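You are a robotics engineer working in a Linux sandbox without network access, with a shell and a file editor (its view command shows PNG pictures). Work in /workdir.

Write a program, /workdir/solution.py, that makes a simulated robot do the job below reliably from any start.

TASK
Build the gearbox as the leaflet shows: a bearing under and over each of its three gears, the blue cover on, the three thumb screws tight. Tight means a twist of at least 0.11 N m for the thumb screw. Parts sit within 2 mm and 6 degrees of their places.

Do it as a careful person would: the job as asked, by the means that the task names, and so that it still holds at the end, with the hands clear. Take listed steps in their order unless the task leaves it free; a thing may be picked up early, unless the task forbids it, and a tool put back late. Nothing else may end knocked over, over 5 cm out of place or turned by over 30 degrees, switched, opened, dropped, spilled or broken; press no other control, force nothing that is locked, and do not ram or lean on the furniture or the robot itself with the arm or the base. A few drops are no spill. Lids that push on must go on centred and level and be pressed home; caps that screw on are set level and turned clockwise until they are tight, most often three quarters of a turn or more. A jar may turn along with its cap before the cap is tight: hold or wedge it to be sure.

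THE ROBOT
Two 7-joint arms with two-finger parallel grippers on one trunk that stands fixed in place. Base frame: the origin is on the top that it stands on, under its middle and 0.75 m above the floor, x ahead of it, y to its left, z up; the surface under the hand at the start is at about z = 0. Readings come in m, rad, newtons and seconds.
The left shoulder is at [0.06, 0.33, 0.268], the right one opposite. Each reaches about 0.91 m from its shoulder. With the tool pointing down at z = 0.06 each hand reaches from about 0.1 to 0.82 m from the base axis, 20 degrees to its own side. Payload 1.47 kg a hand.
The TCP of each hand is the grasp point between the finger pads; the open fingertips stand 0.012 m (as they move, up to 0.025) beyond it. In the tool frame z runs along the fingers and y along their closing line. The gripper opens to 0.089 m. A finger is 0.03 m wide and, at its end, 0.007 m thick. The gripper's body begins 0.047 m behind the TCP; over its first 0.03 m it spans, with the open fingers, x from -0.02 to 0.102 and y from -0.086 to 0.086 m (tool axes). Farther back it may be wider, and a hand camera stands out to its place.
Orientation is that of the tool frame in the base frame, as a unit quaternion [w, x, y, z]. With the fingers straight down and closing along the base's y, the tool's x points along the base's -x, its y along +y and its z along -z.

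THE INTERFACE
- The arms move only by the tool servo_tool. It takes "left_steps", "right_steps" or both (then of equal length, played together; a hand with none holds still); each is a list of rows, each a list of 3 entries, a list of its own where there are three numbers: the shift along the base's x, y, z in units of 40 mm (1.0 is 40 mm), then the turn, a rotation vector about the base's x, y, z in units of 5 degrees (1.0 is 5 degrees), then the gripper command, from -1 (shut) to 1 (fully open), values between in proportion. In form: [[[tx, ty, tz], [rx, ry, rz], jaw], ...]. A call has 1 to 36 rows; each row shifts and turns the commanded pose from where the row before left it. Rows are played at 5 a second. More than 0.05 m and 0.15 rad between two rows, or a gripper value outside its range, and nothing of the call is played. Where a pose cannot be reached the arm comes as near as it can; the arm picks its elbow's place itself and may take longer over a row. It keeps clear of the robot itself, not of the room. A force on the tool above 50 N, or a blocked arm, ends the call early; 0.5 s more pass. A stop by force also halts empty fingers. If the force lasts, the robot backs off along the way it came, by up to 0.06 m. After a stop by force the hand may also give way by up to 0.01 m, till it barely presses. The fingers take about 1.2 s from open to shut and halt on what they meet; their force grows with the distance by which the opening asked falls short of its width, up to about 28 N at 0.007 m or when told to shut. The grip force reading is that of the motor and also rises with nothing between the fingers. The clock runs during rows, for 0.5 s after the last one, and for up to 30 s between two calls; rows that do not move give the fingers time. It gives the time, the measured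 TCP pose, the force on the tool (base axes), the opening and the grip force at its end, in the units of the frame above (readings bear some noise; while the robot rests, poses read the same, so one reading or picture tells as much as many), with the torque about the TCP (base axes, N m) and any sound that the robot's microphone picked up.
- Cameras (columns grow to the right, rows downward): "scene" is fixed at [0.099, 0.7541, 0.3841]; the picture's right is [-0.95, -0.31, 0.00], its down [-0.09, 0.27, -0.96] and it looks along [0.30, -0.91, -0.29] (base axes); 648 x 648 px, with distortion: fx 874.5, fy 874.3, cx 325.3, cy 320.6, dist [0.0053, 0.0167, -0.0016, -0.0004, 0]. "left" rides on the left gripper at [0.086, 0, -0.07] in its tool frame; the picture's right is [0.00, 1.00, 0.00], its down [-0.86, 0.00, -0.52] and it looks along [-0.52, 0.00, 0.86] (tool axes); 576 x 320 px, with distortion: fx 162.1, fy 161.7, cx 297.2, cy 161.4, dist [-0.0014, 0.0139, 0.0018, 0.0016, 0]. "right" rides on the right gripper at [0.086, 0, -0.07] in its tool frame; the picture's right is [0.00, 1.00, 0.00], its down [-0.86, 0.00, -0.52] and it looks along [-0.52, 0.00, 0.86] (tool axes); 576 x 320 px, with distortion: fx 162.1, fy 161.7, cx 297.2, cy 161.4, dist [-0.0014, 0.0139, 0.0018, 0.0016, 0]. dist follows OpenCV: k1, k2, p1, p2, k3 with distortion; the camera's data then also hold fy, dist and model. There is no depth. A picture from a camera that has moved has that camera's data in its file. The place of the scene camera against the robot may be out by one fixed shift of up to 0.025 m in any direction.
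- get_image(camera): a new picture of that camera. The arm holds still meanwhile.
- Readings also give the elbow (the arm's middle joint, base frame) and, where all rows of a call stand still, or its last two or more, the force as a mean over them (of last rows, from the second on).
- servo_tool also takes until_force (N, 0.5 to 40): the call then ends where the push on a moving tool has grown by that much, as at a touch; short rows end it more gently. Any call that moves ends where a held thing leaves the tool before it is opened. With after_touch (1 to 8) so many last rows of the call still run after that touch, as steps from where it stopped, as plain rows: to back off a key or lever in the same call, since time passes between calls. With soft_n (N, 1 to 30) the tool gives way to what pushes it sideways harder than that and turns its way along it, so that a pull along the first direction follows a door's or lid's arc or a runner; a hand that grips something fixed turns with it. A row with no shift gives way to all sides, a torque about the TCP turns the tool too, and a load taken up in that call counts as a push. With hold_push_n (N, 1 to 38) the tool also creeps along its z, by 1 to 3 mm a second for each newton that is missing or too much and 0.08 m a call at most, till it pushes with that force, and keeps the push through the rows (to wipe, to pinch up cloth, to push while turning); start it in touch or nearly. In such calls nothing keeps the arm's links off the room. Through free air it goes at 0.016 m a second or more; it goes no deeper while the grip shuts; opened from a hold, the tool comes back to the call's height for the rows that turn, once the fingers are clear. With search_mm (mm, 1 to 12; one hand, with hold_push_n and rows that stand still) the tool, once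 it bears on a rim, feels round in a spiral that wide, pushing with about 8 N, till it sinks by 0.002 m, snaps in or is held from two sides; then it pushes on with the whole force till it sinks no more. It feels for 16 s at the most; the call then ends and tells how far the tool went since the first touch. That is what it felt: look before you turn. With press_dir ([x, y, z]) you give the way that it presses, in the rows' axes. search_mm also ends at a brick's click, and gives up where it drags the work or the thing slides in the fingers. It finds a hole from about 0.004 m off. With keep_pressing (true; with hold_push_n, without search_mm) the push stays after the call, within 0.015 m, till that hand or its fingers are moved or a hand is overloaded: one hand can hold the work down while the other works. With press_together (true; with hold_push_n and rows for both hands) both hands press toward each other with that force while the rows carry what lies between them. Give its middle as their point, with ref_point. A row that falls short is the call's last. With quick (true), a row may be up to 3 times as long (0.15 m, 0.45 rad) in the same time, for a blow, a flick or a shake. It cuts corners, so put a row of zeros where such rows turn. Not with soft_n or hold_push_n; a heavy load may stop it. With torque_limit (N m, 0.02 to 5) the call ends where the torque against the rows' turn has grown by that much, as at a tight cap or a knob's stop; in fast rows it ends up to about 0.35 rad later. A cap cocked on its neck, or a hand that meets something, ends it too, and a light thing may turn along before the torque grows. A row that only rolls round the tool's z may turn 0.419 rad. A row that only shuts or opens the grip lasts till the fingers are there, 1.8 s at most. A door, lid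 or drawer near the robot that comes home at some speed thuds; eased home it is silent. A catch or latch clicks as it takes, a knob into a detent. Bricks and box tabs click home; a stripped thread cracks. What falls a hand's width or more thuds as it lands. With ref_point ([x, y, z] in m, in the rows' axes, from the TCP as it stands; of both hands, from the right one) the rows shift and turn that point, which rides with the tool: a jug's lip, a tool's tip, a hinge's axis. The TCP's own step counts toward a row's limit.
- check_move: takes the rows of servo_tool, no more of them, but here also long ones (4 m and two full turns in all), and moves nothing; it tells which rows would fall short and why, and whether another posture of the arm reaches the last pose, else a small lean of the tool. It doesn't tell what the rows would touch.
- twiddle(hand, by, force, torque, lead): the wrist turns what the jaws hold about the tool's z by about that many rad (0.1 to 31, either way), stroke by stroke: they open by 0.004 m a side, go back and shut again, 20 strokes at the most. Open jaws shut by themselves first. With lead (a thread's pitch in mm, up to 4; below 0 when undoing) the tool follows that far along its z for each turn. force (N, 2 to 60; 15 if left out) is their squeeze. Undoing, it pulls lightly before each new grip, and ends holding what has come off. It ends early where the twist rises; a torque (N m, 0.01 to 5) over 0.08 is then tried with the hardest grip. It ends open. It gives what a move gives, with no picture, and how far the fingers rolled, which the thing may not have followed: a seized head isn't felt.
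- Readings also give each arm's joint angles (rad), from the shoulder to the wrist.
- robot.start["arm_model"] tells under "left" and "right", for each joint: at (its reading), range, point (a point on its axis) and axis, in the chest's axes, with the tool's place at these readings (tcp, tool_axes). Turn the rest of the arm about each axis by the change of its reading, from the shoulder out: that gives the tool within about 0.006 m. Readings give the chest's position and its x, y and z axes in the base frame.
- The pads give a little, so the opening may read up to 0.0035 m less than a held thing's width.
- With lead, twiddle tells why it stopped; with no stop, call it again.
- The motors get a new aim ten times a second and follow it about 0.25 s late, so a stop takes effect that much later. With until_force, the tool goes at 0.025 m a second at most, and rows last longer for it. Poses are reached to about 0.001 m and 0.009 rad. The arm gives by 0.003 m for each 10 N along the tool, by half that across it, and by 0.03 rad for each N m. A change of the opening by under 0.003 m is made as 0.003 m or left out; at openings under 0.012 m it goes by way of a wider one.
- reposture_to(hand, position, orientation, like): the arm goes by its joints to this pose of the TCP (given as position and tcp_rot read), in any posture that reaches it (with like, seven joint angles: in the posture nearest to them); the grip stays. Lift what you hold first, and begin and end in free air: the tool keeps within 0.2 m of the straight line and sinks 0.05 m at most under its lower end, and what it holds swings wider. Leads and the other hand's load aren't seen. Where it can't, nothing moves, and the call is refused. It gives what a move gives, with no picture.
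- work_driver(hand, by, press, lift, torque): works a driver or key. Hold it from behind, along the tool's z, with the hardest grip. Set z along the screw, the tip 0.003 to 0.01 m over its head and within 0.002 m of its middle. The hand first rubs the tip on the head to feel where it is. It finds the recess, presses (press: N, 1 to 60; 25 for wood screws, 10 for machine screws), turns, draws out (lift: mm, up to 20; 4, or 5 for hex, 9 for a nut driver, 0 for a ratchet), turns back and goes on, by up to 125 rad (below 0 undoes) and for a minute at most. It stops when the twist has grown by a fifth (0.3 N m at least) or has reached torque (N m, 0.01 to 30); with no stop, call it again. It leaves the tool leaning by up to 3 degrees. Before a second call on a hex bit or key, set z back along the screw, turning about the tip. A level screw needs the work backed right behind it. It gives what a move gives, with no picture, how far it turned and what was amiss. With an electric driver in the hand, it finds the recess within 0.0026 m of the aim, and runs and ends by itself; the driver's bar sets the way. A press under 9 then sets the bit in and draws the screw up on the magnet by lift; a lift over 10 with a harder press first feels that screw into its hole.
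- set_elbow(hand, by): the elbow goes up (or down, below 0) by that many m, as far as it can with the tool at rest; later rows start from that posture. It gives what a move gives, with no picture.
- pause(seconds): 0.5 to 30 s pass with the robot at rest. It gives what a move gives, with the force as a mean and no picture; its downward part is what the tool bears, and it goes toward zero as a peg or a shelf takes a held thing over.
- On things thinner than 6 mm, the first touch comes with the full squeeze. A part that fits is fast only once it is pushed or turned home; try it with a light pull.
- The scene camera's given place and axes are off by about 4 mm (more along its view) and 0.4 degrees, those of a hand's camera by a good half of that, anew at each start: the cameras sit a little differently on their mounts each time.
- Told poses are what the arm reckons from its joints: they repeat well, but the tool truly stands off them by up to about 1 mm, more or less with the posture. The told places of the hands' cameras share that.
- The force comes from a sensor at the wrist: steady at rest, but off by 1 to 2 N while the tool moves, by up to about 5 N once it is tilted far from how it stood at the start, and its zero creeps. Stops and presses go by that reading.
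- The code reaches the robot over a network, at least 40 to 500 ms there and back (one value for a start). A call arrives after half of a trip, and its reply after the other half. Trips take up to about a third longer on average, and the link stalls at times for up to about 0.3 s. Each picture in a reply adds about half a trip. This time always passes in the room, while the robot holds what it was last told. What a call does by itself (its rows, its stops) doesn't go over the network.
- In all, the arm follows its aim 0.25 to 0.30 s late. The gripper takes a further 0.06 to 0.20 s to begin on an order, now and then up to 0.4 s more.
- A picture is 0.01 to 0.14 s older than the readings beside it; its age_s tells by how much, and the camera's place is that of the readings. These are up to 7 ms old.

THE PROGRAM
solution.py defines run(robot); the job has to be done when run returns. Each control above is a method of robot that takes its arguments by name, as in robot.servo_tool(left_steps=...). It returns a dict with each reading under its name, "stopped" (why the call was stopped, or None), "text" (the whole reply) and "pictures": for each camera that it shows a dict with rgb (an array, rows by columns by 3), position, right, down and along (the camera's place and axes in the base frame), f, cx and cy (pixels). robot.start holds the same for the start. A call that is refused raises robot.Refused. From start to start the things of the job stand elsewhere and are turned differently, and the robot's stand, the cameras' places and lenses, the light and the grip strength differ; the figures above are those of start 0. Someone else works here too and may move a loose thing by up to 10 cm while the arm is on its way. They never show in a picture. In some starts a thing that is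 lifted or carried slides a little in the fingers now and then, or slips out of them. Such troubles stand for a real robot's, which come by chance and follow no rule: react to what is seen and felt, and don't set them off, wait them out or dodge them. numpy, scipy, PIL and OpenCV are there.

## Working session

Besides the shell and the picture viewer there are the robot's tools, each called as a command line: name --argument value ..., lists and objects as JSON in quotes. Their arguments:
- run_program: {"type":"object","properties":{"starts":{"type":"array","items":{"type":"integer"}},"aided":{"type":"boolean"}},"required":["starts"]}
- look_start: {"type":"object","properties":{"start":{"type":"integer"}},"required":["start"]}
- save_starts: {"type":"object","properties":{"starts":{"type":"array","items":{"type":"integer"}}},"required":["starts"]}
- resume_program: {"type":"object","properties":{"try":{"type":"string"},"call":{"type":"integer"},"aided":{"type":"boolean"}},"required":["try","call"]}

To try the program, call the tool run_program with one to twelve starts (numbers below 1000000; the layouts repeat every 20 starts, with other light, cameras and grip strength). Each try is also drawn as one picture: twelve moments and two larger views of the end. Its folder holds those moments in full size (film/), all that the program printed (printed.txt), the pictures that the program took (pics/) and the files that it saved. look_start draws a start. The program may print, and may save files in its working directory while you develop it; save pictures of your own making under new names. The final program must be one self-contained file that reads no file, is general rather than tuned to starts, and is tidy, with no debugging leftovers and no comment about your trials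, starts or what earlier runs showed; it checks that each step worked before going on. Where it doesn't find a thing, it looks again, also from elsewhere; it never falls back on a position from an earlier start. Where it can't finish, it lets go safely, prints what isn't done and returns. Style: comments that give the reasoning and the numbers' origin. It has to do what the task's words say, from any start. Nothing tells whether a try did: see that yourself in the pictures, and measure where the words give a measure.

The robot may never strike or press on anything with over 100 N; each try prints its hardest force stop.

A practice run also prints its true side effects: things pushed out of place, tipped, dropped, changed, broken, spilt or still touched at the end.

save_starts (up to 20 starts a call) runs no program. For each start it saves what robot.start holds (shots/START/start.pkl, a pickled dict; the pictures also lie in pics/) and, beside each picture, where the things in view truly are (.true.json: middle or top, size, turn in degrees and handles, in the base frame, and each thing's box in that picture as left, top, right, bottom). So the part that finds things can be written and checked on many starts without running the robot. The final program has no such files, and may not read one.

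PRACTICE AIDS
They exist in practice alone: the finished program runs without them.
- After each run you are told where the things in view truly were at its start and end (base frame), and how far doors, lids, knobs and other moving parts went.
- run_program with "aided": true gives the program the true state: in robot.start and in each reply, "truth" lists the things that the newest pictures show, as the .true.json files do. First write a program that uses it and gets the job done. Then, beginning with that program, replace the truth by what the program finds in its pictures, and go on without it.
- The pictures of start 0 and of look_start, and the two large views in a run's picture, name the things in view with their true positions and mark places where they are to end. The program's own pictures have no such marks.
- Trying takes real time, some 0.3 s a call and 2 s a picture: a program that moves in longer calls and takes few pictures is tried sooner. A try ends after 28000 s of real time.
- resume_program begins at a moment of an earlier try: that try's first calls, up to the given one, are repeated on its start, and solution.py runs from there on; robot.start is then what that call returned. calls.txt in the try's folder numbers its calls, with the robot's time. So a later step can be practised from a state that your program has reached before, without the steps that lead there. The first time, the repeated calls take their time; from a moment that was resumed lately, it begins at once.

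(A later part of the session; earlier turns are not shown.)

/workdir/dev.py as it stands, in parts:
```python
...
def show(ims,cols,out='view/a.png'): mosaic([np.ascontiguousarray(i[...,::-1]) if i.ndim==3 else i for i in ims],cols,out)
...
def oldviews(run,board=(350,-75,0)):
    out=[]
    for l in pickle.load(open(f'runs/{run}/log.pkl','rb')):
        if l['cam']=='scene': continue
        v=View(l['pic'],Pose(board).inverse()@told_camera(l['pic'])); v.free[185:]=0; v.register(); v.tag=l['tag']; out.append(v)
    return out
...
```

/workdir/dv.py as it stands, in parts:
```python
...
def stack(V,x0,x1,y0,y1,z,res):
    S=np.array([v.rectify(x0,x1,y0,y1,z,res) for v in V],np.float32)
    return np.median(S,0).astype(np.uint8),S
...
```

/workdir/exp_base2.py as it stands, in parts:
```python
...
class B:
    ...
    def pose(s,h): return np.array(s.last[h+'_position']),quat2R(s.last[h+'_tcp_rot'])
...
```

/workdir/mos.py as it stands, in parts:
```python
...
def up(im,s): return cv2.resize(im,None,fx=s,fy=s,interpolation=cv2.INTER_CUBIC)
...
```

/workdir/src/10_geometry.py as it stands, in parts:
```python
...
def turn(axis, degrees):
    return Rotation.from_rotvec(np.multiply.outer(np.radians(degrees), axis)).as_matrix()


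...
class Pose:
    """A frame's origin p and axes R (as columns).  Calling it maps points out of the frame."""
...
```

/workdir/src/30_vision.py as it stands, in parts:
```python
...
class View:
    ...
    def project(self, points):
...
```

```bash
cd /workdir; cat dev.py; echo ------; cat exp_base2.py; echo ------; cat solution.py | tail -80; echo -----; cat mos.py
```

```text
import glob,pickle,json,time
for _f in sorted(glob.glob('/workdir/src/*.py')): exec(compile(open(_f).read(),_f,'exec'))
from mos import mosaic, up
np.set_printoptions(suppress=True,precision=2,linewidth=200)
def show(ims,cols,out='view/a.png'): mosaic([np.ascontiguousarray(i[...,::-1]) if i.ndim==3 else i for i in ims],cols,out)
def overlay(v,items,centre=None,half=38,s=4,gamma=0.8):
    c=v.project(centre if centre is not None else items[0][1](items[0][0].middle)); c0=np.round(c).astype(int)
    im=up(cv2.getRectSubPix(v.rgb,(2*half+1,2*half+1),(float(c0[0]),float(c0[1]))),s)
    im=(255*(im/255.)**gamma).astype(np.uint8)
    for sh,pose in items:
        _,uv,n,seen=v.outline(sh,pose.p[None],pose.R[None]); seen&=sample(v.free,uv)>0.99
        for q in uv[seen]:
            x,y=((q-c0+half+0.5)*s-0.5); cv2.circle(im,(int(round(x)),int(round(y))),1,(255,0,255),-1)
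    return im
def oldviews(run,board=(350,-75,0)):
    out=[]
    for l in pickle.load(open(f'runs/{run}/log.pkl','rb')):
        if l['cam']=='scene': continue
        v=View(l['pic'],Pose(board).inverse()@told_camera(l['pic'])); v.free[185:]=0; v.register(); v.tag=l['tag']; out.append(v)
    return out
def truth(s):
    T={}
    for c in ['scene','left','right']:
        for t in json.load(open(f'shots/{s%20}/pics/000_{c}.true.json'))['things']: T[(t['name'],tuple(t['centre']))]=t
    return list(T.values())
def board_of(s):
    c=[t for t in truth(s) if t['name']=='lower gearbox half'][0]['centre']; return np.array([c[0],c[1]-0.006,0])*1e3
------
import numpy as np, time, pickle
from scipy.spatial.transform import Rotation as Rot
np.set_printoptions(suppress=True,precision=4,linewidth=200)
def quat2R(q): return Rot.from_quat([q[1],q[2],q[3],q[0]]).as_matrix()
DOWN=np.diag([-1.,1,-1])
def Rz(a): return Rot.from_rotvec([0,0,np.radians(a)]).as_matrix()
def Ry(a): return Rot.from_rotvec([0,np.radians(a),0]).as_matrix()
def Rx(a): return Rot.from_rotvec([np.radians(a),0,0]).as_matrix()
CAM=np.array([0.086,0,-0.07])
class B:
    def __init__(s,r):
        s.r=r; s.last=r.start; s.jaw={'left':1,'right':1}; s.log=[]
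        s.cmd={h:s.pose(h) for h in s.jaw}
    def pose(s,h): return np.array(s.last[h+'_position']),quat2R(s.last[h+'_tcp_rot'])
    def rep(s,h,tag):
        p,R=s.cmd[h]; p1,R1=s.pose(h)
        print(h,tag,np.round(p,4),'err',np.round((p1-p)*1000,2),np.round(np.degrees(Rot.from_matrix(R1@R.T).as_rotvec()),2),s.last['stopped'],'F',s.last[h+'_force'],'T',s.last[h+'_torque'],'w',s.last[h+'_gripper_width'],s.last[h+'_grip_force'],s.last['time'])
    def go(s,h,p,R=None,jaw=None,still=0,step=0.04,**kw):
        if jaw is not None: s.jaw[h]=jaw
        p0,R0=s.cmd[h]
        if R is None: R=R0
        d=np.array(p)-p0; w=Rot.from_matrix(R@R0.T).as_rotvec()
        n=int(max(1,np.ceil(np.linalg.norm(d)/step),np.ceil(np.linalg.norm(w)/0.14)))
        rows=[[list(d/n/0.04),list(np.degrees(w)/n/5),s.jaw[h]]]*n+[[[0,0,0],[0,0,0],s.jaw[h]]]*still
        s.last=s.r.servo_tool(**{h+'_steps':rows},**kw)
        s.cmd[h]=(np.array(p,float),R)
        s.rep(h,'go')
        if s.last['stopped']: s.cmd[h]=s.pose(h)
    def pic(s,c,tag=''):
        r=s.r.get_image(camera=c); s.log.append(dict(tag=tag,cam=c,pic=r['pictures'][c],last={k:v for k,v in s.last.items() if k not in('pictures','truth')},truth=r.get('truth'))); return r
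    def view(s,h,target,dist,yaw,tilt=0,tag=''):
        R=Rz(yaw)@Ry(tilt)@DOWN
        along=R@np.array([-0.35,0,0.937])
        p=np.array(target)-along*dist-R@CAM
        s.go(h,p,R,still=2); s.pic(h,tag)
    def save(s): pickle.dump(s.log,open('log.pkl','wb'))
import numpy as np, cv2, json, pickle
from scipy.spatial.transform import Rotation as Rot
np.set_printoptions(suppress=True,precision=4,linewidth=200)
def rv(v): return Rot.from_rotvec(v).as_matrix()
class View:
    def __init__(s,pic):
        s.rgb=pic['rgb']; s.c=np.array(pic['position'],float)
        R=np.array([pic['right'],pic['down'],pic['along']],float).T
        U,_,Vt=np.linalg.svd(R); s.R=U@Vt
        s.f=np.array([pic['f'],pic.get('fy',pic['f'])]); s.pp=np.array([pic['cx'],pic['cy']]); s.k=np.array(pic['dist'],float)
        s.c0,s.R0=s.c.copy(),s.R.copy()
    def project(s,P):
        q=(np.asarray(P)-s.c)@s.R; z=np.maximum(q[...,2],1e-6); x=q[...,0]/z; y=q[...,1]/z
        k1,k2,p1,p2,k3=s.k; r2=np.minimum(x*x+y*y,20); g=1+r2*(k1+r2*(k2+r2*k3))
        return np.stack([x*g+2*p1*x*y+p2*(r2+2*x*x),y*g+p1*(r2+2*y*y)+2*p2*x*y],-1)*s.f+s.pp
    def rectify(s,x0,x1,y0,y1,z,res,img=None):
        xs=np.arange(x0,x1,res); ys=np.arange(y0,y1,res)
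        P=np.stack(np.broadcast_arrays(xs[:,None],ys[None,:],z),-1)
        uv=s.project(P).astype(np.float32)
        return cv2.remap(s.rgb if img is None else img,uv[...,0],uv[...,1],cv2.INTER_CUBIC)
def load(f):
    d=json.load(open(f.replace('.png','.json'))); d['rgb']=cv2.imread(f)[...,::-1].copy(); return View(d)
def show(ims,cols,out='view/a.png'): mosaic([np.ascontiguousarray(i[...,::-1]) if i.ndim==3 else i for i in ims],cols,out)

MAT_Z=0.016
def greenness(rgb):
    f=cv2.GaussianBlur(rgb.astype(np.float32),(0,0),0.8)+4
    r,g,b=np.log(f).transpose(2,0,1)
    return g-r,g-b
def green_mask(rgb):
    gr,gb=greenness(rgb)
    return (gr>0.12)&(gb>0.04)&(gb<gr*1.1)
def grid_points(v,reach=0.003):
    """v.c, v.R are in the board frame."""
    res=0.0005
    if not hasattr(v,'lum'):
        v.lum=np.log(v.rgb.astype(np.float32)@np.float32([0.5,0.3,0.2])+4)
        v.mat=cv2.erode(green_mask(v.rgb).astype(np.uint8),np.ones((3,3),np.uint8),borderValue=0).astype(np.float32)
    box=(-0.14,0.14001,-0.26,0.26001,MAT_Z,res)
    lum=v.rectify(*box,img=v.lum); ok=v.rectify(*box,img=v.mat)>0.9
    out=[]
    n=int(round(reach/res))
    for ax in (0,1):
        a,m=(lum,ok) if ax==0 else (lum.T,ok.T)
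        w=(a.shape[1]-1)//20
        prof=a[:,:w*20].reshape(a.shape[0],w,20)[:,:,3:18].mean(2)
        good=m[:,:w*20].reshape(a.shape[0],w,20).all(2)
        ridge=cv2.GaussianBlur(prof,(1,0),sigmaX=0.01,sigmaY=1.3)-cv2.GaussianBlur(prof,(1,0),sigmaX=0.01,sigmaY=3.0)
        rows=np.arange(20,a.shape[0]-19,20)
        win=ridge[rows[:,None]+np.arange(-n,n+1)]
        g=good[rows[:,None]+np.arange(-8,9)].all(1)
        k=win.argmax(1); g&=(k>0)&(k<2*n)
        i,j=np.nonzero(g); k=k[i,j]
        y0,y1,y2=win[i,k-1,j],win[i,k,j],win[i,k+1,j]
        off=(k-n+0.5*(y0-y2)/(y0-2*y1+y2-1e-9))*res
        P=np.zeros((len(i),3)); P[:,2]=MAT_Z
        P[:,ax]=rows[i]*res+box[2*ax]; P[:,1-ax]=(j*20+10)*res+box[2-2*ax]
        Q=P.copy(); Q[:,ax]+=off
        out.append((P[:,ax],np.full(len(i),ax),Q,y1))
    return [np.concatenate(x) for x in zip(*out)]
def grid_fit(v,verbose=False):
    for reach in (0.0045,0.003,0.002):
        line,ax,Q,st=grid_points(v,reach)
        d=(Q-v.c)@v.R
        keep=(st>0.003)&(d[:,2]>0.02)
        line,ax,Q,st,d=line[keep],ax[keep],Q[keep],st[keep],d[keep]
        e=np.eye(3)[ax]; I=np.arange(len(ax))
        px=np.linalg.norm(v.project(Q+e*1e-3)-v.project(Q),axis=1)*1e3
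        sig=np.hypot(0.15/px,0.0001)
        for it in range(8):
            ray=d@v.R.T; t=(MAT_Z-v.c[2])/ray[:,2]; hit=v.c+ray*t[:,None]
            r=hit[I,ax]-line
            g=e-np.eye(3)[2]*(ray[I,ax]/ray[:,2])[:,None]
            J=np.hstack([g,np.cross(ray*t[:,None],g)])
            s=max(1.0,1.48*np.median(abs(r/sig)))
            w=1/sig**2/(1+(r/sig/s/1.5)**2)**2
            dx=-np.linalg.solve((J*w[:,None]).T@J,(J*w[:,None]).T@r)
            v.c=v.c+dx[:3]; v.R=rv(dx[3:])@v.R
    v.res=(hit,ax,r)
    return len(r),np.median(abs(r))*1e3,np.median(abs(r*px))
def to_board(v,b):
    v.c=v.c-[b[0],b[1],0]; v.c0=v.c.copy()

B0=np.array([0.35,-0.075,0])
def tip(w): return 0.012+np.sqrt(0.055**2-(w/2-0.009)**2)-0.04204
def J(w): return float(np.clip(w/0.0887*2-1,-1,1))
def reg(b,h,tag=''):
    r=b.pic(h,tag); v=View(r['pictures'][h]); to_board(v,B0); q=grid_fit(v)
    print('   reg',tag,q[0],np.round((v.c-v.c0)*1e3,2),np.round(np.degrees(Rot.from_matrix(v.R@v.R0.T).as_rotvec()),2)); return v
def rel(b,h,d,n=1,turn=(0,0,0),jaw=None,still=0,tag='rel',**kw):
    if jaw is not None: b.jaw[h]=jaw
    rows=[[list(np.array(d)/n/0.04),list(np.array(turn)/n/5),b.jaw[h]]]*n+[[[0,0,0],[0,0,0],b.jaw[h]]]*still
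    b.last=b.r.servo_tool(**{h+'_steps':rows},**kw); b.cmd[h]=b.pose(h); L=b.last
    print(tag,np.round((b.cmd[h][0]-B0)*1e3,1),'F',L[h+'_force'],'T',L[h+'_torque'],'w',L[h+'_gripper_width'],L[h+'_grip_force'],'t',L['time'],'|',[e[:230] for e in extra(L)])
def extra(L): return [l.replace('the force on the tool changed by as much as was asked; the commanded pose now lies on the row\'s line, as far along as the tool got','TOUCH') for l in L['text'].split('\n') if not l.startswith(('left','right','chest','time'))]

BIAS=np.array([0.00068,-0.00047,-0.00035])
B.rep=lambda s,h,tag: print('go!',s.last['stopped'],extra(s.last)) if s.last['stopped'] or extra(s.last) else None
def at(b,h,x,y,z,R=None,jaw=None,tol=0.0003):
    P=np.array([x,y,z])*1e-3+B0-BIAS
    b.cmd[h]=(b.pose(h)[0],b.cmd[h][1] if R is None else b.pose(h)[1])
    b.go(h,P,R,jaw=jaw,still=1)
    for i in range(4):
        e=P-b.pose(h)[0]
        if np.hypot(*e[:2])<tol: break
        b.cmd[h]=(P-e*0.8,b.cmd[h][1]); b.go(h,P)
def rel(b,h,d,n=1,turn=(0,0,0),jaw=None,still=0,tag='rel',**kw):
    if jaw is not None: b.jaw[h]=jaw
    rows=[[list(np.array(d)/n/40),list(np.array(turn)/n/5),b.jaw[h]]]*n+[[[0,0,0],[0,0,0],b.jaw[h]]]*still
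    b.last=b.r.servo_tool(**{h+'_steps':rows},**kw); b.cmd[h]=b.pose(h); L=b.last
    if tag: print(tag,np.round((b.cmd[h][0]-B0+BIAS)*1e3,1),'F',L[h+'_force'],'T',L[h+'_torque'],'w',L[h+'_gripper_width'],L[h+'_grip_force'],'t',L['time'],'|',[e[:260] for e in extra(L)])
------
        g=good[rows[:,None]+np.arange(-8,9)].all(1)
        k=win.argmax(1); g&=(k>0)&(k<2*n)
        i,j=np.nonzero(g); k=k[i,j]
        y0,y1,y2=win[i,k-1,j],win[i,k,j],win[i,k+1,j]
        off=(k-n+0.5*(y0-y2)/(y0-2*y1+y2-1e-9))*res
        P=np.zeros((len(i),3)); P[:,2]=MAT_Z
        P[:,ax]=rows[i]*res+box[2*ax]; P[:,1-ax]=(j*20+10)*res+box[2-2*ax]
        Q=P.copy(); Q[:,ax]+=off
        out.append((P[:,ax],np.full(len(i),ax),Q,y1))
    return [np.concatenate(x) for x in zip(*out)]
def grid_fit(v,verbose=False):
    for reach in (0.0045,0.003,0.002):
        line,ax,Q,st=grid_points(v,reach)
        d=(Q-v.c)@v.R
        keep=(st>0.003)&(d[:,2]>0.02)
        line,ax,Q,st,d=line[keep],ax[keep],Q[keep],st[keep],d[keep]
        e=np.eye(3)[ax]; I=np.arange(len(ax))
        px=np.linalg.norm(v.project(Q+e*1e-3)-v.project(Q),axis=1)*1e3
        sig=np.hypot(0.15/px,0.0001)
        for it in range(8):
            ray=d@v.R.T; t=(MAT_Z-v.c[2])/ray[:,2]; hit=v.c+ray*t[:,None]
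            r=hit[I,ax]-line
            g=e-np.eye(3)[2]*(ray[I,ax]/ray[:,2])[:,None]
            J=np.hstack([g,np.cross(ray*t[:,None],g)])
            s=max(1.0,1.48*np.median(abs(r/sig)))
            w=1/sig**2/(1+(r/sig/s/1.5)**2)**2
            dx=-np.linalg.solve((J*w[:,None]).T@J,(J*w[:,None]).T@r)
            v.c=v.c+dx[:3]; v.R=rv(dx[3:])@v.R
    v.res=(hit,ax,r)
    return len(r),np.median(abs(r))*1e3,np.median(abs(r*px))
def to_board(v,b):
    v.c=v.c-[b[0],b[1],0]; v.c0=v.c.copy()

B0=np.array([0.35,-0.075,0])
def tip(w): return 0.012+np.sqrt(0.055**2-(w/2-0.009)**2)-0.04204
def J(w): return float(np.clip(w/0.0887*2-1,-1,1))
def reg(b,h,tag=''):
    r=b.pic(h,tag); v=View(r['pictures'][h]); to_board(v,B0); q=grid_fit(v)
    print('   reg',tag,q[0],np.round((v.c-v.c0)*1e3,2),np.round(np.degrees(Rot.from_matrix(v.R@v.R0.T).as_rotvec()),2)); return v
def rel(b,h,d,n=1,turn=(0,0,0),jaw=None,still=0,tag='rel',**kw):
    if jaw is not None: b.jaw[h]=jaw
    rows=[[list(np.array(d)/n/0.04),list(np.array(turn)/n/5),b.jaw[h]]]*n+[[[0,0,0],[0,0,0],b.jaw[h]]]*still
    b.last=b.r.servo_tool(**{h+'_steps':rows},**kw); b.cmd[h]=b.pose(h); L=b.last
    print(tag,np.round((b.cmd[h][0]-B0)*1e3,1),'F',L[h+'_force'],'T',L[h+'_torque'],'w',L[h+'_gripper_width'],L[h+'_grip_force'],'t',L['time'],'|',[e[:230] for e in extra(L)])
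def extra(L): return [l.replace('the force on the tool changed by as much as was asked; the commanded pose now lies on the row\'s line, as far along as the tool got','TOUCH') for l in L['text'].split('\n') if not l.startswith(('left','right','chest','time'))]

BIAS=np.array([0.00068,-0.00047,-0.00035])
B.rep=lambda s,h,tag: print('go!',s.last['stopped'],extra(s.last)) if s.last['stopped'] or extra(s.last) else None
def at(b,h,x,y,z,R=None,jaw=None,tol=0.0003):
    P=np.array([x,y,z])*1e-3+B0-BIAS
    b.cmd[h]=(b.pose(h)[0],b.cmd[h][1] if R is None else b.pose(h)[1])
    b.go(h,P,R,jaw=jaw,still=1)
    for i in range(4):
        e=P-b.pose(h)[0]
        if np.hypot(*e[:2])<tol: break
        b.cmd[h]=(P-e*0.8,b.cmd[h][1]); b.go(h,P)
def rel(b,h,d,n=1,turn=(0,0,0),jaw=None,still=0,tag='rel',**kw):
    if jaw is not None: b.jaw[h]=jaw
    rows=[[list(np.array(d)/n/40),list(np.array(turn)/n/5),b.jaw[h]]]*n+[[[0,0,0],[0,0,0],b.jaw[h]]]*still
    b.last=b.r.servo_tool(**{h+'_steps':rows},**kw); b.cmd[h]=b.pose(h); L=b.last
    if tag: print(tag,np.round((b.cmd[h][0]-B0+BIAS)*1e3,1),'F',L[h+'_force'],'T',L[h+'_torque'],'w',L[h+'_gripper_width'],L[h+'_grip_force'],'t',L['time'],'|',[e[:260] for e in extra(L)])
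def run(robot):
    b=B(robot); h='right'; R=Rz(-90)@DOWN
    b.go('left',[0.3,0.45,0.33])
    at(b,h,-25,-119,90,R,jaw=J(0.027),tol=1); at(b,h,-25,-119,52); reg(b,h,'pre')
    rel(b,h,[0,0,0],jaw=-1,still=2,tag='grip'); reg(b,h,'grip')
    rel(b,h,[0,0,8],8,tag='lift'); at(b,h,-25,-119,70,tol=1); reg(b,h,'held')
    for dx,dy in ((0,0),(0.6,0),(0,1.0),(-1.4,0),(0,2.0)):
        at(b,h,dx,-29+dy,70,tol=1); at(b,h,dx,-29+dy,54); 
        if dx==dy==0: reg(b,h,'over')
        rel(b,h,[0,0,-10],10,until_force=4,tag='down %s %s'%(dx,dy))
        rel(b,h,[0,0,0],6,hold_push_n=6,tag='  push')
        rel(b,h,[0,0,8],8,tag='  up')
    at(b,h,1.5,-29+1.5,54); rel(b,h,[0,0,-10],10,until_force=3,tag='down')
    rel(b,h,[0,0,0],2,hold_push_n=8,search_mm=3,tag='search'); reg(b,h,'in')
    rel(b,h,[0,0,0],jaw=J(0.023),still=2,tag='open')
    rel(b,h,[0,0,15],5,tag='up'); reg(b,h,'after')
    at(b,h,0,-35,60,jaw=J(0.004)); rel(b,h,[0,0,-12],12,until_force=3,tag='feel')
    rel(b,h,[0,0,0],8,hold_push_n=15,tag='  push'); rel(b,h,[0,0,15],5,tag='up')
    b.save()
-----
import cv2,sys,numpy as np
def mosaic(ims,cols,out=None):
    h=max(i.shape[0] for i in ims); w=max(i.shape[1] for i in ims)
    rows=(len(ims)+cols-1)//cols
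    M=np.zeros((rows*h,cols*w,3),np.uint8)
    for k,i in enumerate(ims):
        if i.ndim==2: i=np.dstack([i]*3)
        M[k//cols*h:k//cols*h+i.shape[0],k%cols*w:k%cols*w+i.shape[1]]=i
    if out: cv2.imwrite(out,M)
    return M
def up(im,s): return cv2.resize(im,None,fx=s,fy=s,interpolation=cv2.INTER_CUBIC)
if __name__=='__main__':
    out,cols,s=sys.argv[1],int(sys.argv[2]),float(sys.argv[3])
    ims=[]
    for a in sys.argv[4:]:
        f,*c=a.split(':'); im=cv2.imread(f)
        if c:
            x0,y0,x1,y1=map(int,c[0].split(',')); im=im[y0:y1,x0:x1]
        ims.append(up(im,s))
    mosaic(ims,cols,out)
```

```bash
cd /workdir; ls start0/pics runs/004_start0 runs/004_start0/pics | head -80; cat shots/0/pics/000_scene.true.json | head -c 5000
```

```text
runs/004_start0:
calls.txt
film
film.png
log.pkl
pics
printed.txt
solution.py

runs/004_start0/pics:
000_left.json
000_left.png
000_right.json
000_right.png
000_scene.json
000_scene.png
036_right.json
036_right.png
038_right.json
038_right.png
040_right.json
040_right.png
043_right.json
043_right.png
045_right.json
045_right.png
048_right.json
048_right.png
050_right.json
050_right.png
053_right.json
053_right.png
055_right.json
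055_right.png
058_right.json
058_right.png
060_right.json
060_right.png
062_right.json
062_right.png
065_right.json
065_right.png
067_right.json
067_right.png
070_right.json
070_right.png
072_right.json
072_right.png
075_right.json
075_right.png
077_right.json
077_right.png
080_right.json
080_right.png
082_right.json
082_right.png
085_right.json
085_right.png
089_right.json
089_right.png
091_right.json
091_right.png
094_right.json
094_right.png
096_right.json
096_right.png
099_right.json
099_right.png

start0/pics:
000_left.json
000_left.png
000_right.json
000_right.png
000_scene.json
000_scene.png
{"time_s": 0.0, "things": [{"name": "large bearing", "centre": [0.265, 0.055, 0.028], "size": [0.024, 0.024, 0.007], "yaw": -90.0, "tilt": 0, "foot_top_z": [0.024, 0.031], "box": [380, 465, 408, 483]}, {"name": "large bearing", "centre": [0.265, 0.115, 0.028], "size": [0.024, 0.024, 0.007], "yaw": -90.0, "tilt": 0, "foot_top_z": [0.024, 0.031], "box": [361, 496, 391, 517]}, {"name": "small bearing", "centre": [0.265, -0.2, 0.028], "size": [0.019, 0.019, 0.007], "yaw": -90.0, "tilt": 0, "foot_top_z": [0.024, 0.031], "box": [441, 371, 458, 383]}, {"name": "small bearing", "centre": [0.265, -0.25, 0.028], "size": [0.019, 0.019, 0.007], "yaw": -90.0, "tilt": 0, "foot_top_z": [0.024, 0.031], "box": [449, 358, 465, 369]}, {"name": "small bearing", "centre": [0.325, -0.2, 0.028], "size": [0.019, 0.019, 0.007], "yaw": -90.0, "tilt": 0, "foot_top_z": [0.024, 0.031], "box": [389, 366, 406, 377]}, {"name": "small bearing", "centre": [0.325, -0.25, 0.028], "size": [0.019, 0.019, 0.007], "yaw": -90.0, "tilt": 0, "foot_top_z": [0.024, 0.031], "box": [400, 353, 415, 363]}, {"name": "differential gear", "centre": [0.188, -0.126, 0.018], "size": [0.049, 0.049, 0.033], "yaw": 156.0, "tilt": 21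, "foot_top_z": [-0.009, 0.046], "box": [482, 400, 533, 440]}, {"name": "idler shaft", "centre": [0.446, 0.173, 0.028], "size": [0.01, 0.01, 0.024], "yaw": 145.0, "tilt": 0, "foot_top_z": [0.016, 0.04], "box": [135, 489, 149, 521]}, {"name": "idler gear", "centre": [0.176, 0.089, 0.005], "size": [0.027, 0.027, 0.01], "yaw": -77.0, "tilt": 0, "foot_top_z": [0.0, 0.01], "box": [471, 518, 509, 547]}, {"name": "top shaft", "centre": [0.258, 0.207, 0.022], "size": [0.019, 0.019, 0.044], "yaw": -151.0, "tilt": 0, "foot_top_z": [0.0, 0.044], "box": [336, 545, 367, 605]}, {"name": "gearbox cover", "centre": [0.423, -0.217, 0.032], "size": [0.132, 0.079, 0.032], "yaw": -5.0, "tilt": 0, "foot_top_z": [0.016, 0.048], "box": [271, 340, 374, 379]}, {"name": "thumb screw", "centre": [0.302, 0.134, 0.024], "size": [0.016, 0.016, 0.036], "yaw": -113.0, "tilt": 90, "foot_top_z": [0.014, 0.034], "box": [306, 504, 347, 531]}, {"name": "thumb screw", "centre": [0.461, 0.137, 0.024], "size": [0.016, 0.016, 0.036], "yaw": -77.0, "tilt": 90, "foot_top_z": [0.014, 0.033], "box": [127, 478, 171, 498]}, {"name": "thumb screw", "centre": [0.465, 0.049, 0.024], "size": [0.016, 0.016, 0.036], "yaw": 23.0, "tilt": 90, "foot_top_z": [0.014, 0.034], "box": [183, 430, 200, 456]}, {"name": "lower gearbox half", "centre": [0.35, -0.069, 0.023], "size": [0.132, 0.079, 0.013], "yaw": -90.0, "tilt": 0, "foot_top_z": [0.016, 0.029], "box": [306, 387, 390, 447]}, {"name": "gearbox leaflet", "centre": [0.617, -0.064, 0.133], "size": [0.42, 0.193, 0.265], "yaw": -90.0, "tilt": 0, "foot_top_z": [0.0, 0.265], "box": [-7, 149, 265, 507]}]}
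```

View /workdir/start0/pics/000_scene.png

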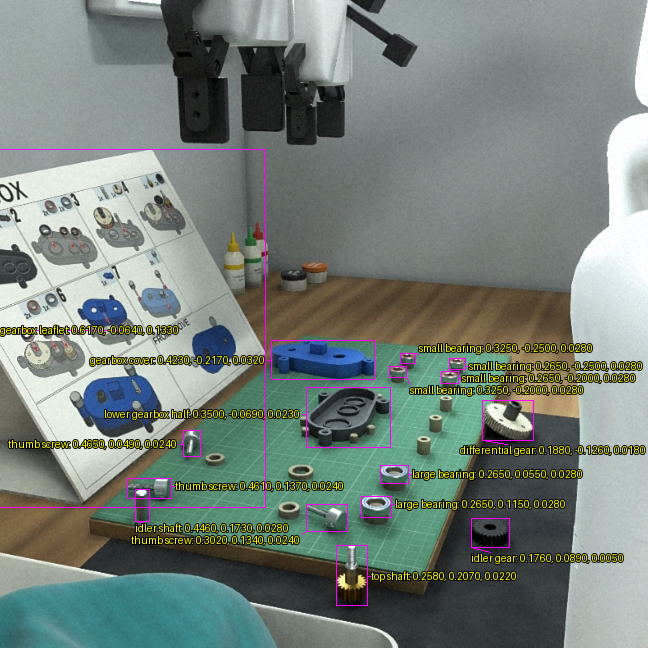

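```bash
cd /workdir; cat > /tmp/a.py <<'E'
exec(open('dev.py').read())
V=oldviews('004_start0')
for i,v in enumerate(V): print(i,v.tag,v.registered,v.pose.p,v.pose.R[:,2])
C=[v for v in V if v.tag.startswith('cover')]
ims=[]
for v in C:
    c=v.project(np.array([73,-142,36.]))
    ims.append(up(cv2.getRectSubPix(v.rgb,(260,200),(float(c[0]),float(c[1]))),3))
show(ims,2)
E
python3 /tmp/a.py
```

```text
0 housing True [-41.22   6.22 131.65] [ 0.52  0.   -0.86]
1 housing True [-28.21  34.92 132.07] [ 0.37 -0.36 -0.86]
2 housing True [  0.28  46.65 132.59] [ 0.   -0.51 -0.86]
3 housing True [ 30.38  34.28 132.07] [-0.37 -0.36 -0.86]
4 housing True [ 40.91  12.77 131.99] [-0.51 -0.09 -0.86]
5 housing True [  1.17  46.91 132.24] [ 0.   -0.51 -0.86]
6 housing True [-40.26   7.01 131.78] [ 0.52  0.   -0.86]
7 housing True [-28.4  -22.08 132.28] [ 0.36  0.36 -0.86]
8 housing True [-13.76 -31.94 132.02] [ 0.17  0.49 -0.86]
9 housing True [  1.44   7.85 148.66] [ 0.19  0.   -0.98]
10 housing True [-82.59   7.78 117.97] [ 0.78 -0.   -0.63]
11 board True [-44.07 146.67 136.56] [ 0.52  0.   -0.86]
12 board True [  1.2  190.86 136.74] [ 0.   -0.52 -0.86]
13 board True [-123.78  166.36  136.6 ] [ 0.52  0.   -0.86]
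14 board True [-78.11 210.18 136.45] [-0.   -0.52 -0.85]
15 board True [-128.89    5.2   136.78] [ 0.52  0.   -0.86]
16 board True [-84.14  49.27 136.73] [ 0.   -0.52 -0.86]
17 board True [-104.1  -149.83  136.26] [ 0.52 -0.   -0.86]
18 board True [ -58.67 -105.69  136.44] [ 0.   -0.52 -0.85]
19 board True [-133.61 -214.28  137.  ] [ 0.52 -0.   -0.85]
20 board True [ -89.04 -170.28  137.1 ] [ 0.   -0.52 -0.86]
21 cover True [  24.26 -141.42  159.72] [ 0.52 -0.   -0.86]
22 cover True [ 71.67 -95.25 159.99] [ 0.   -0.52 -0.86]
23 cover True [  37.52 -173.6   159.88] [ 0.36  0.37 -0.86]
24 high True [-103.38    2.11  295.84] [ 0.52 -0.   -0.86]
25 high True [  1.19 105.15 295.84] [ 0.01 -0.52 -0.86]
```

View /workdir/view/a.png

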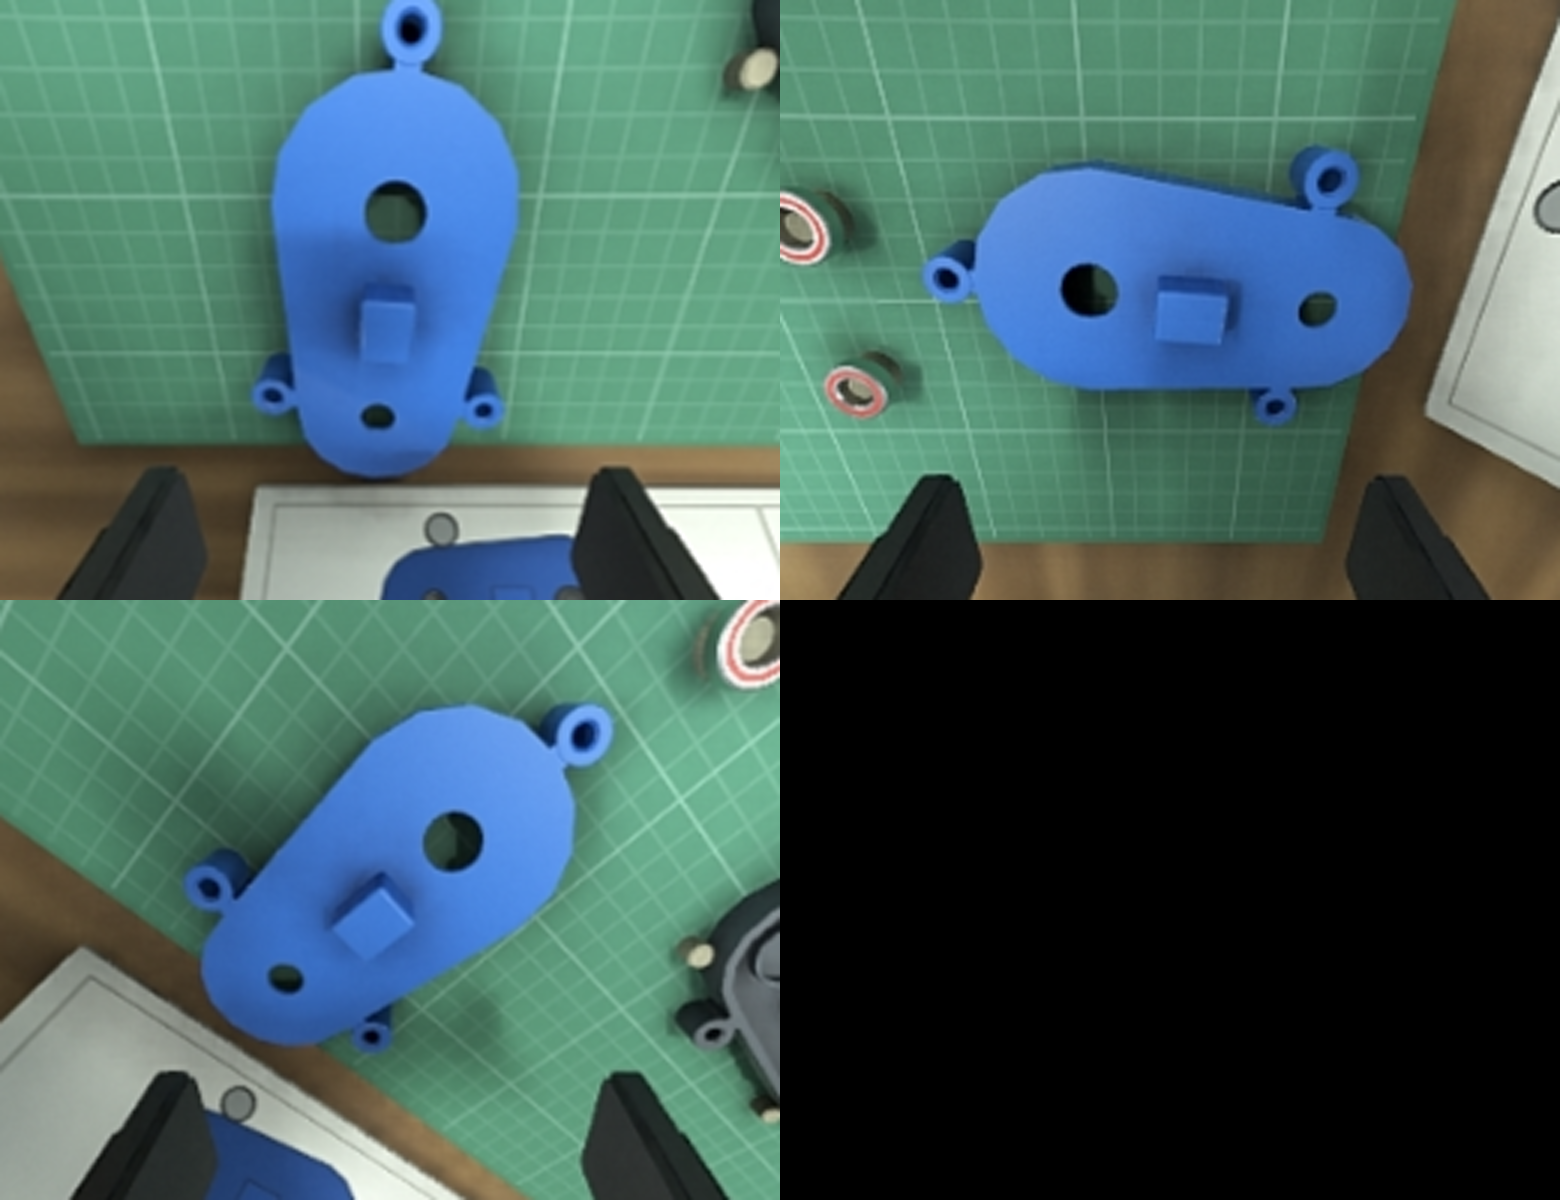

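```bash
cd /workdir; cat > /tmp/a.py <<'E'
exec(open('dev.py').read())
V=oldviews('004_start0')
C=[v for v in V if v.tag.startswith('cover')]
P=Pose((73,-142,16),turn(Z,85))@Pose((0,-6,0))
def rect(v,P,z,x0,x1,y0,y1,res):
    xs=np.arange(x0,x1,res); ys=np.arange(y0,y1,res)
    pts=P(np.stack(np.broadcast_arrays(xs[:,None],ys[None],z),-1))
    uv=v.project(pts).astype(np.float32)
    return cv2.remap(v.rgb,uv,None,cv2.INTER_CUBIC)
ims=[]
for z in (18,19,20,21):
    R=[rect(v,P,z,-45,45,-68,80,0.2) for v in C]
    g=[ (r.astype(np.float32)[...,2]) for r in R]
    g=[np.clip(x/np.percentile(x,95)*230,0,255) for x in g]
    im=np.dstack(g).astype(np.uint8).copy()
    for x in range(-40,41,10): cv2.line(im,(0,int((x+45)/0.2)),(12,int((x+45)/0.2)),(255,255,0))
    for y in range(-60,81,10): cv2.line(im,(int((y+68)/0.2),0),(int((y+68)/0.2),12),(255,255,0))
    cv2.putText(im,str(z),(20,40),0,1,(255,255,255),2)
    ims.append(im)
show(ims,2)
E
python3 /tmp/a.py
```

```text
(no output)
```

View /workdir/view/a.png

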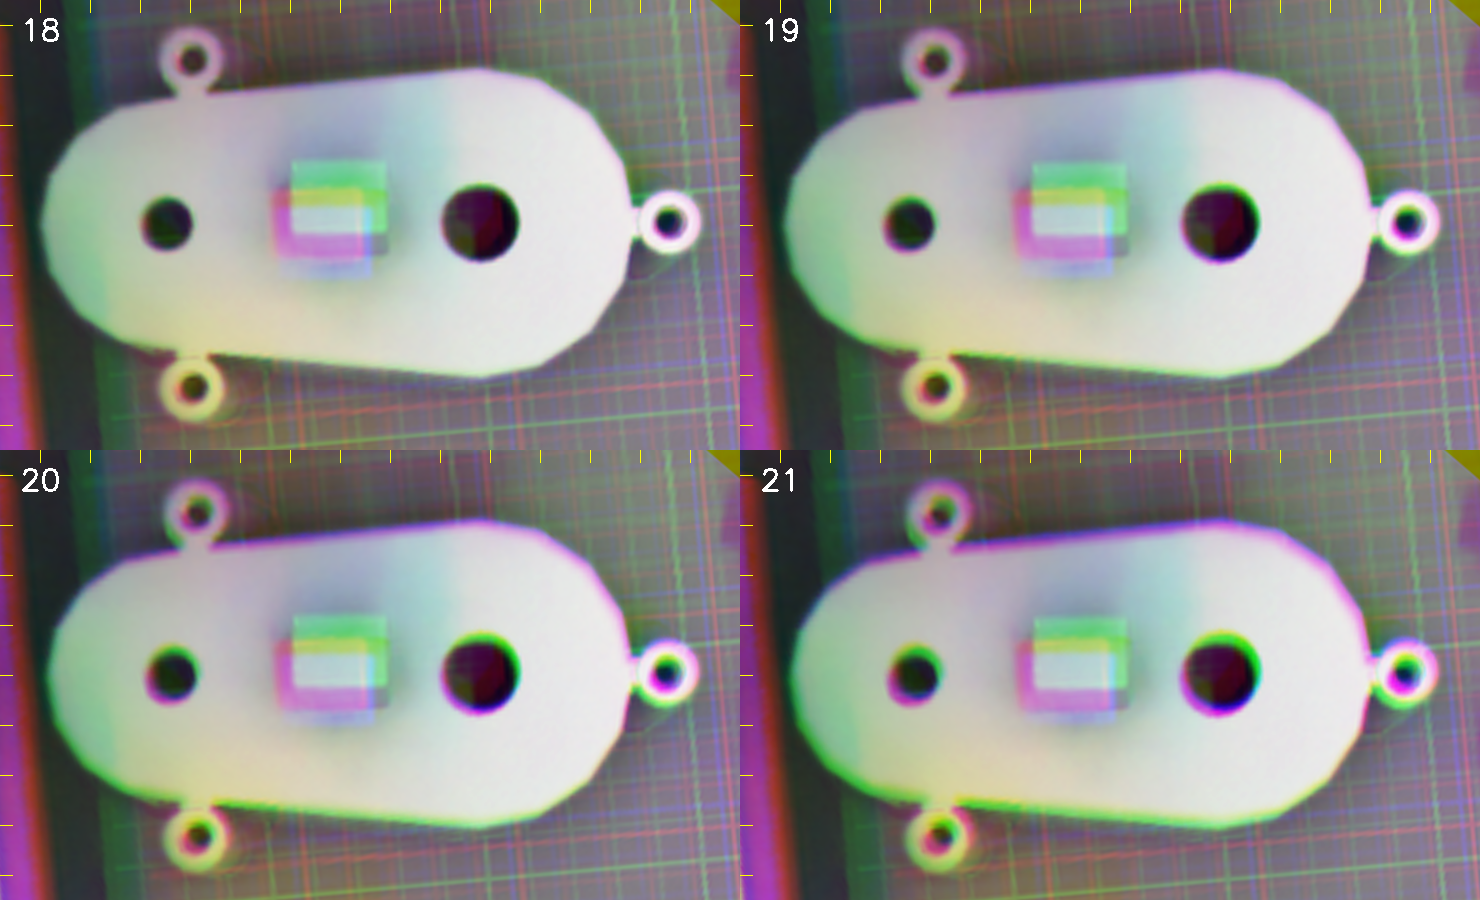

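```bash
cd /workdir; sed -i 's/for z in (18,19,20,21)/for z in (16,17,30,32)/' /tmp/a.py; python3 /tmp/a.py
```

```text
(no output)
```

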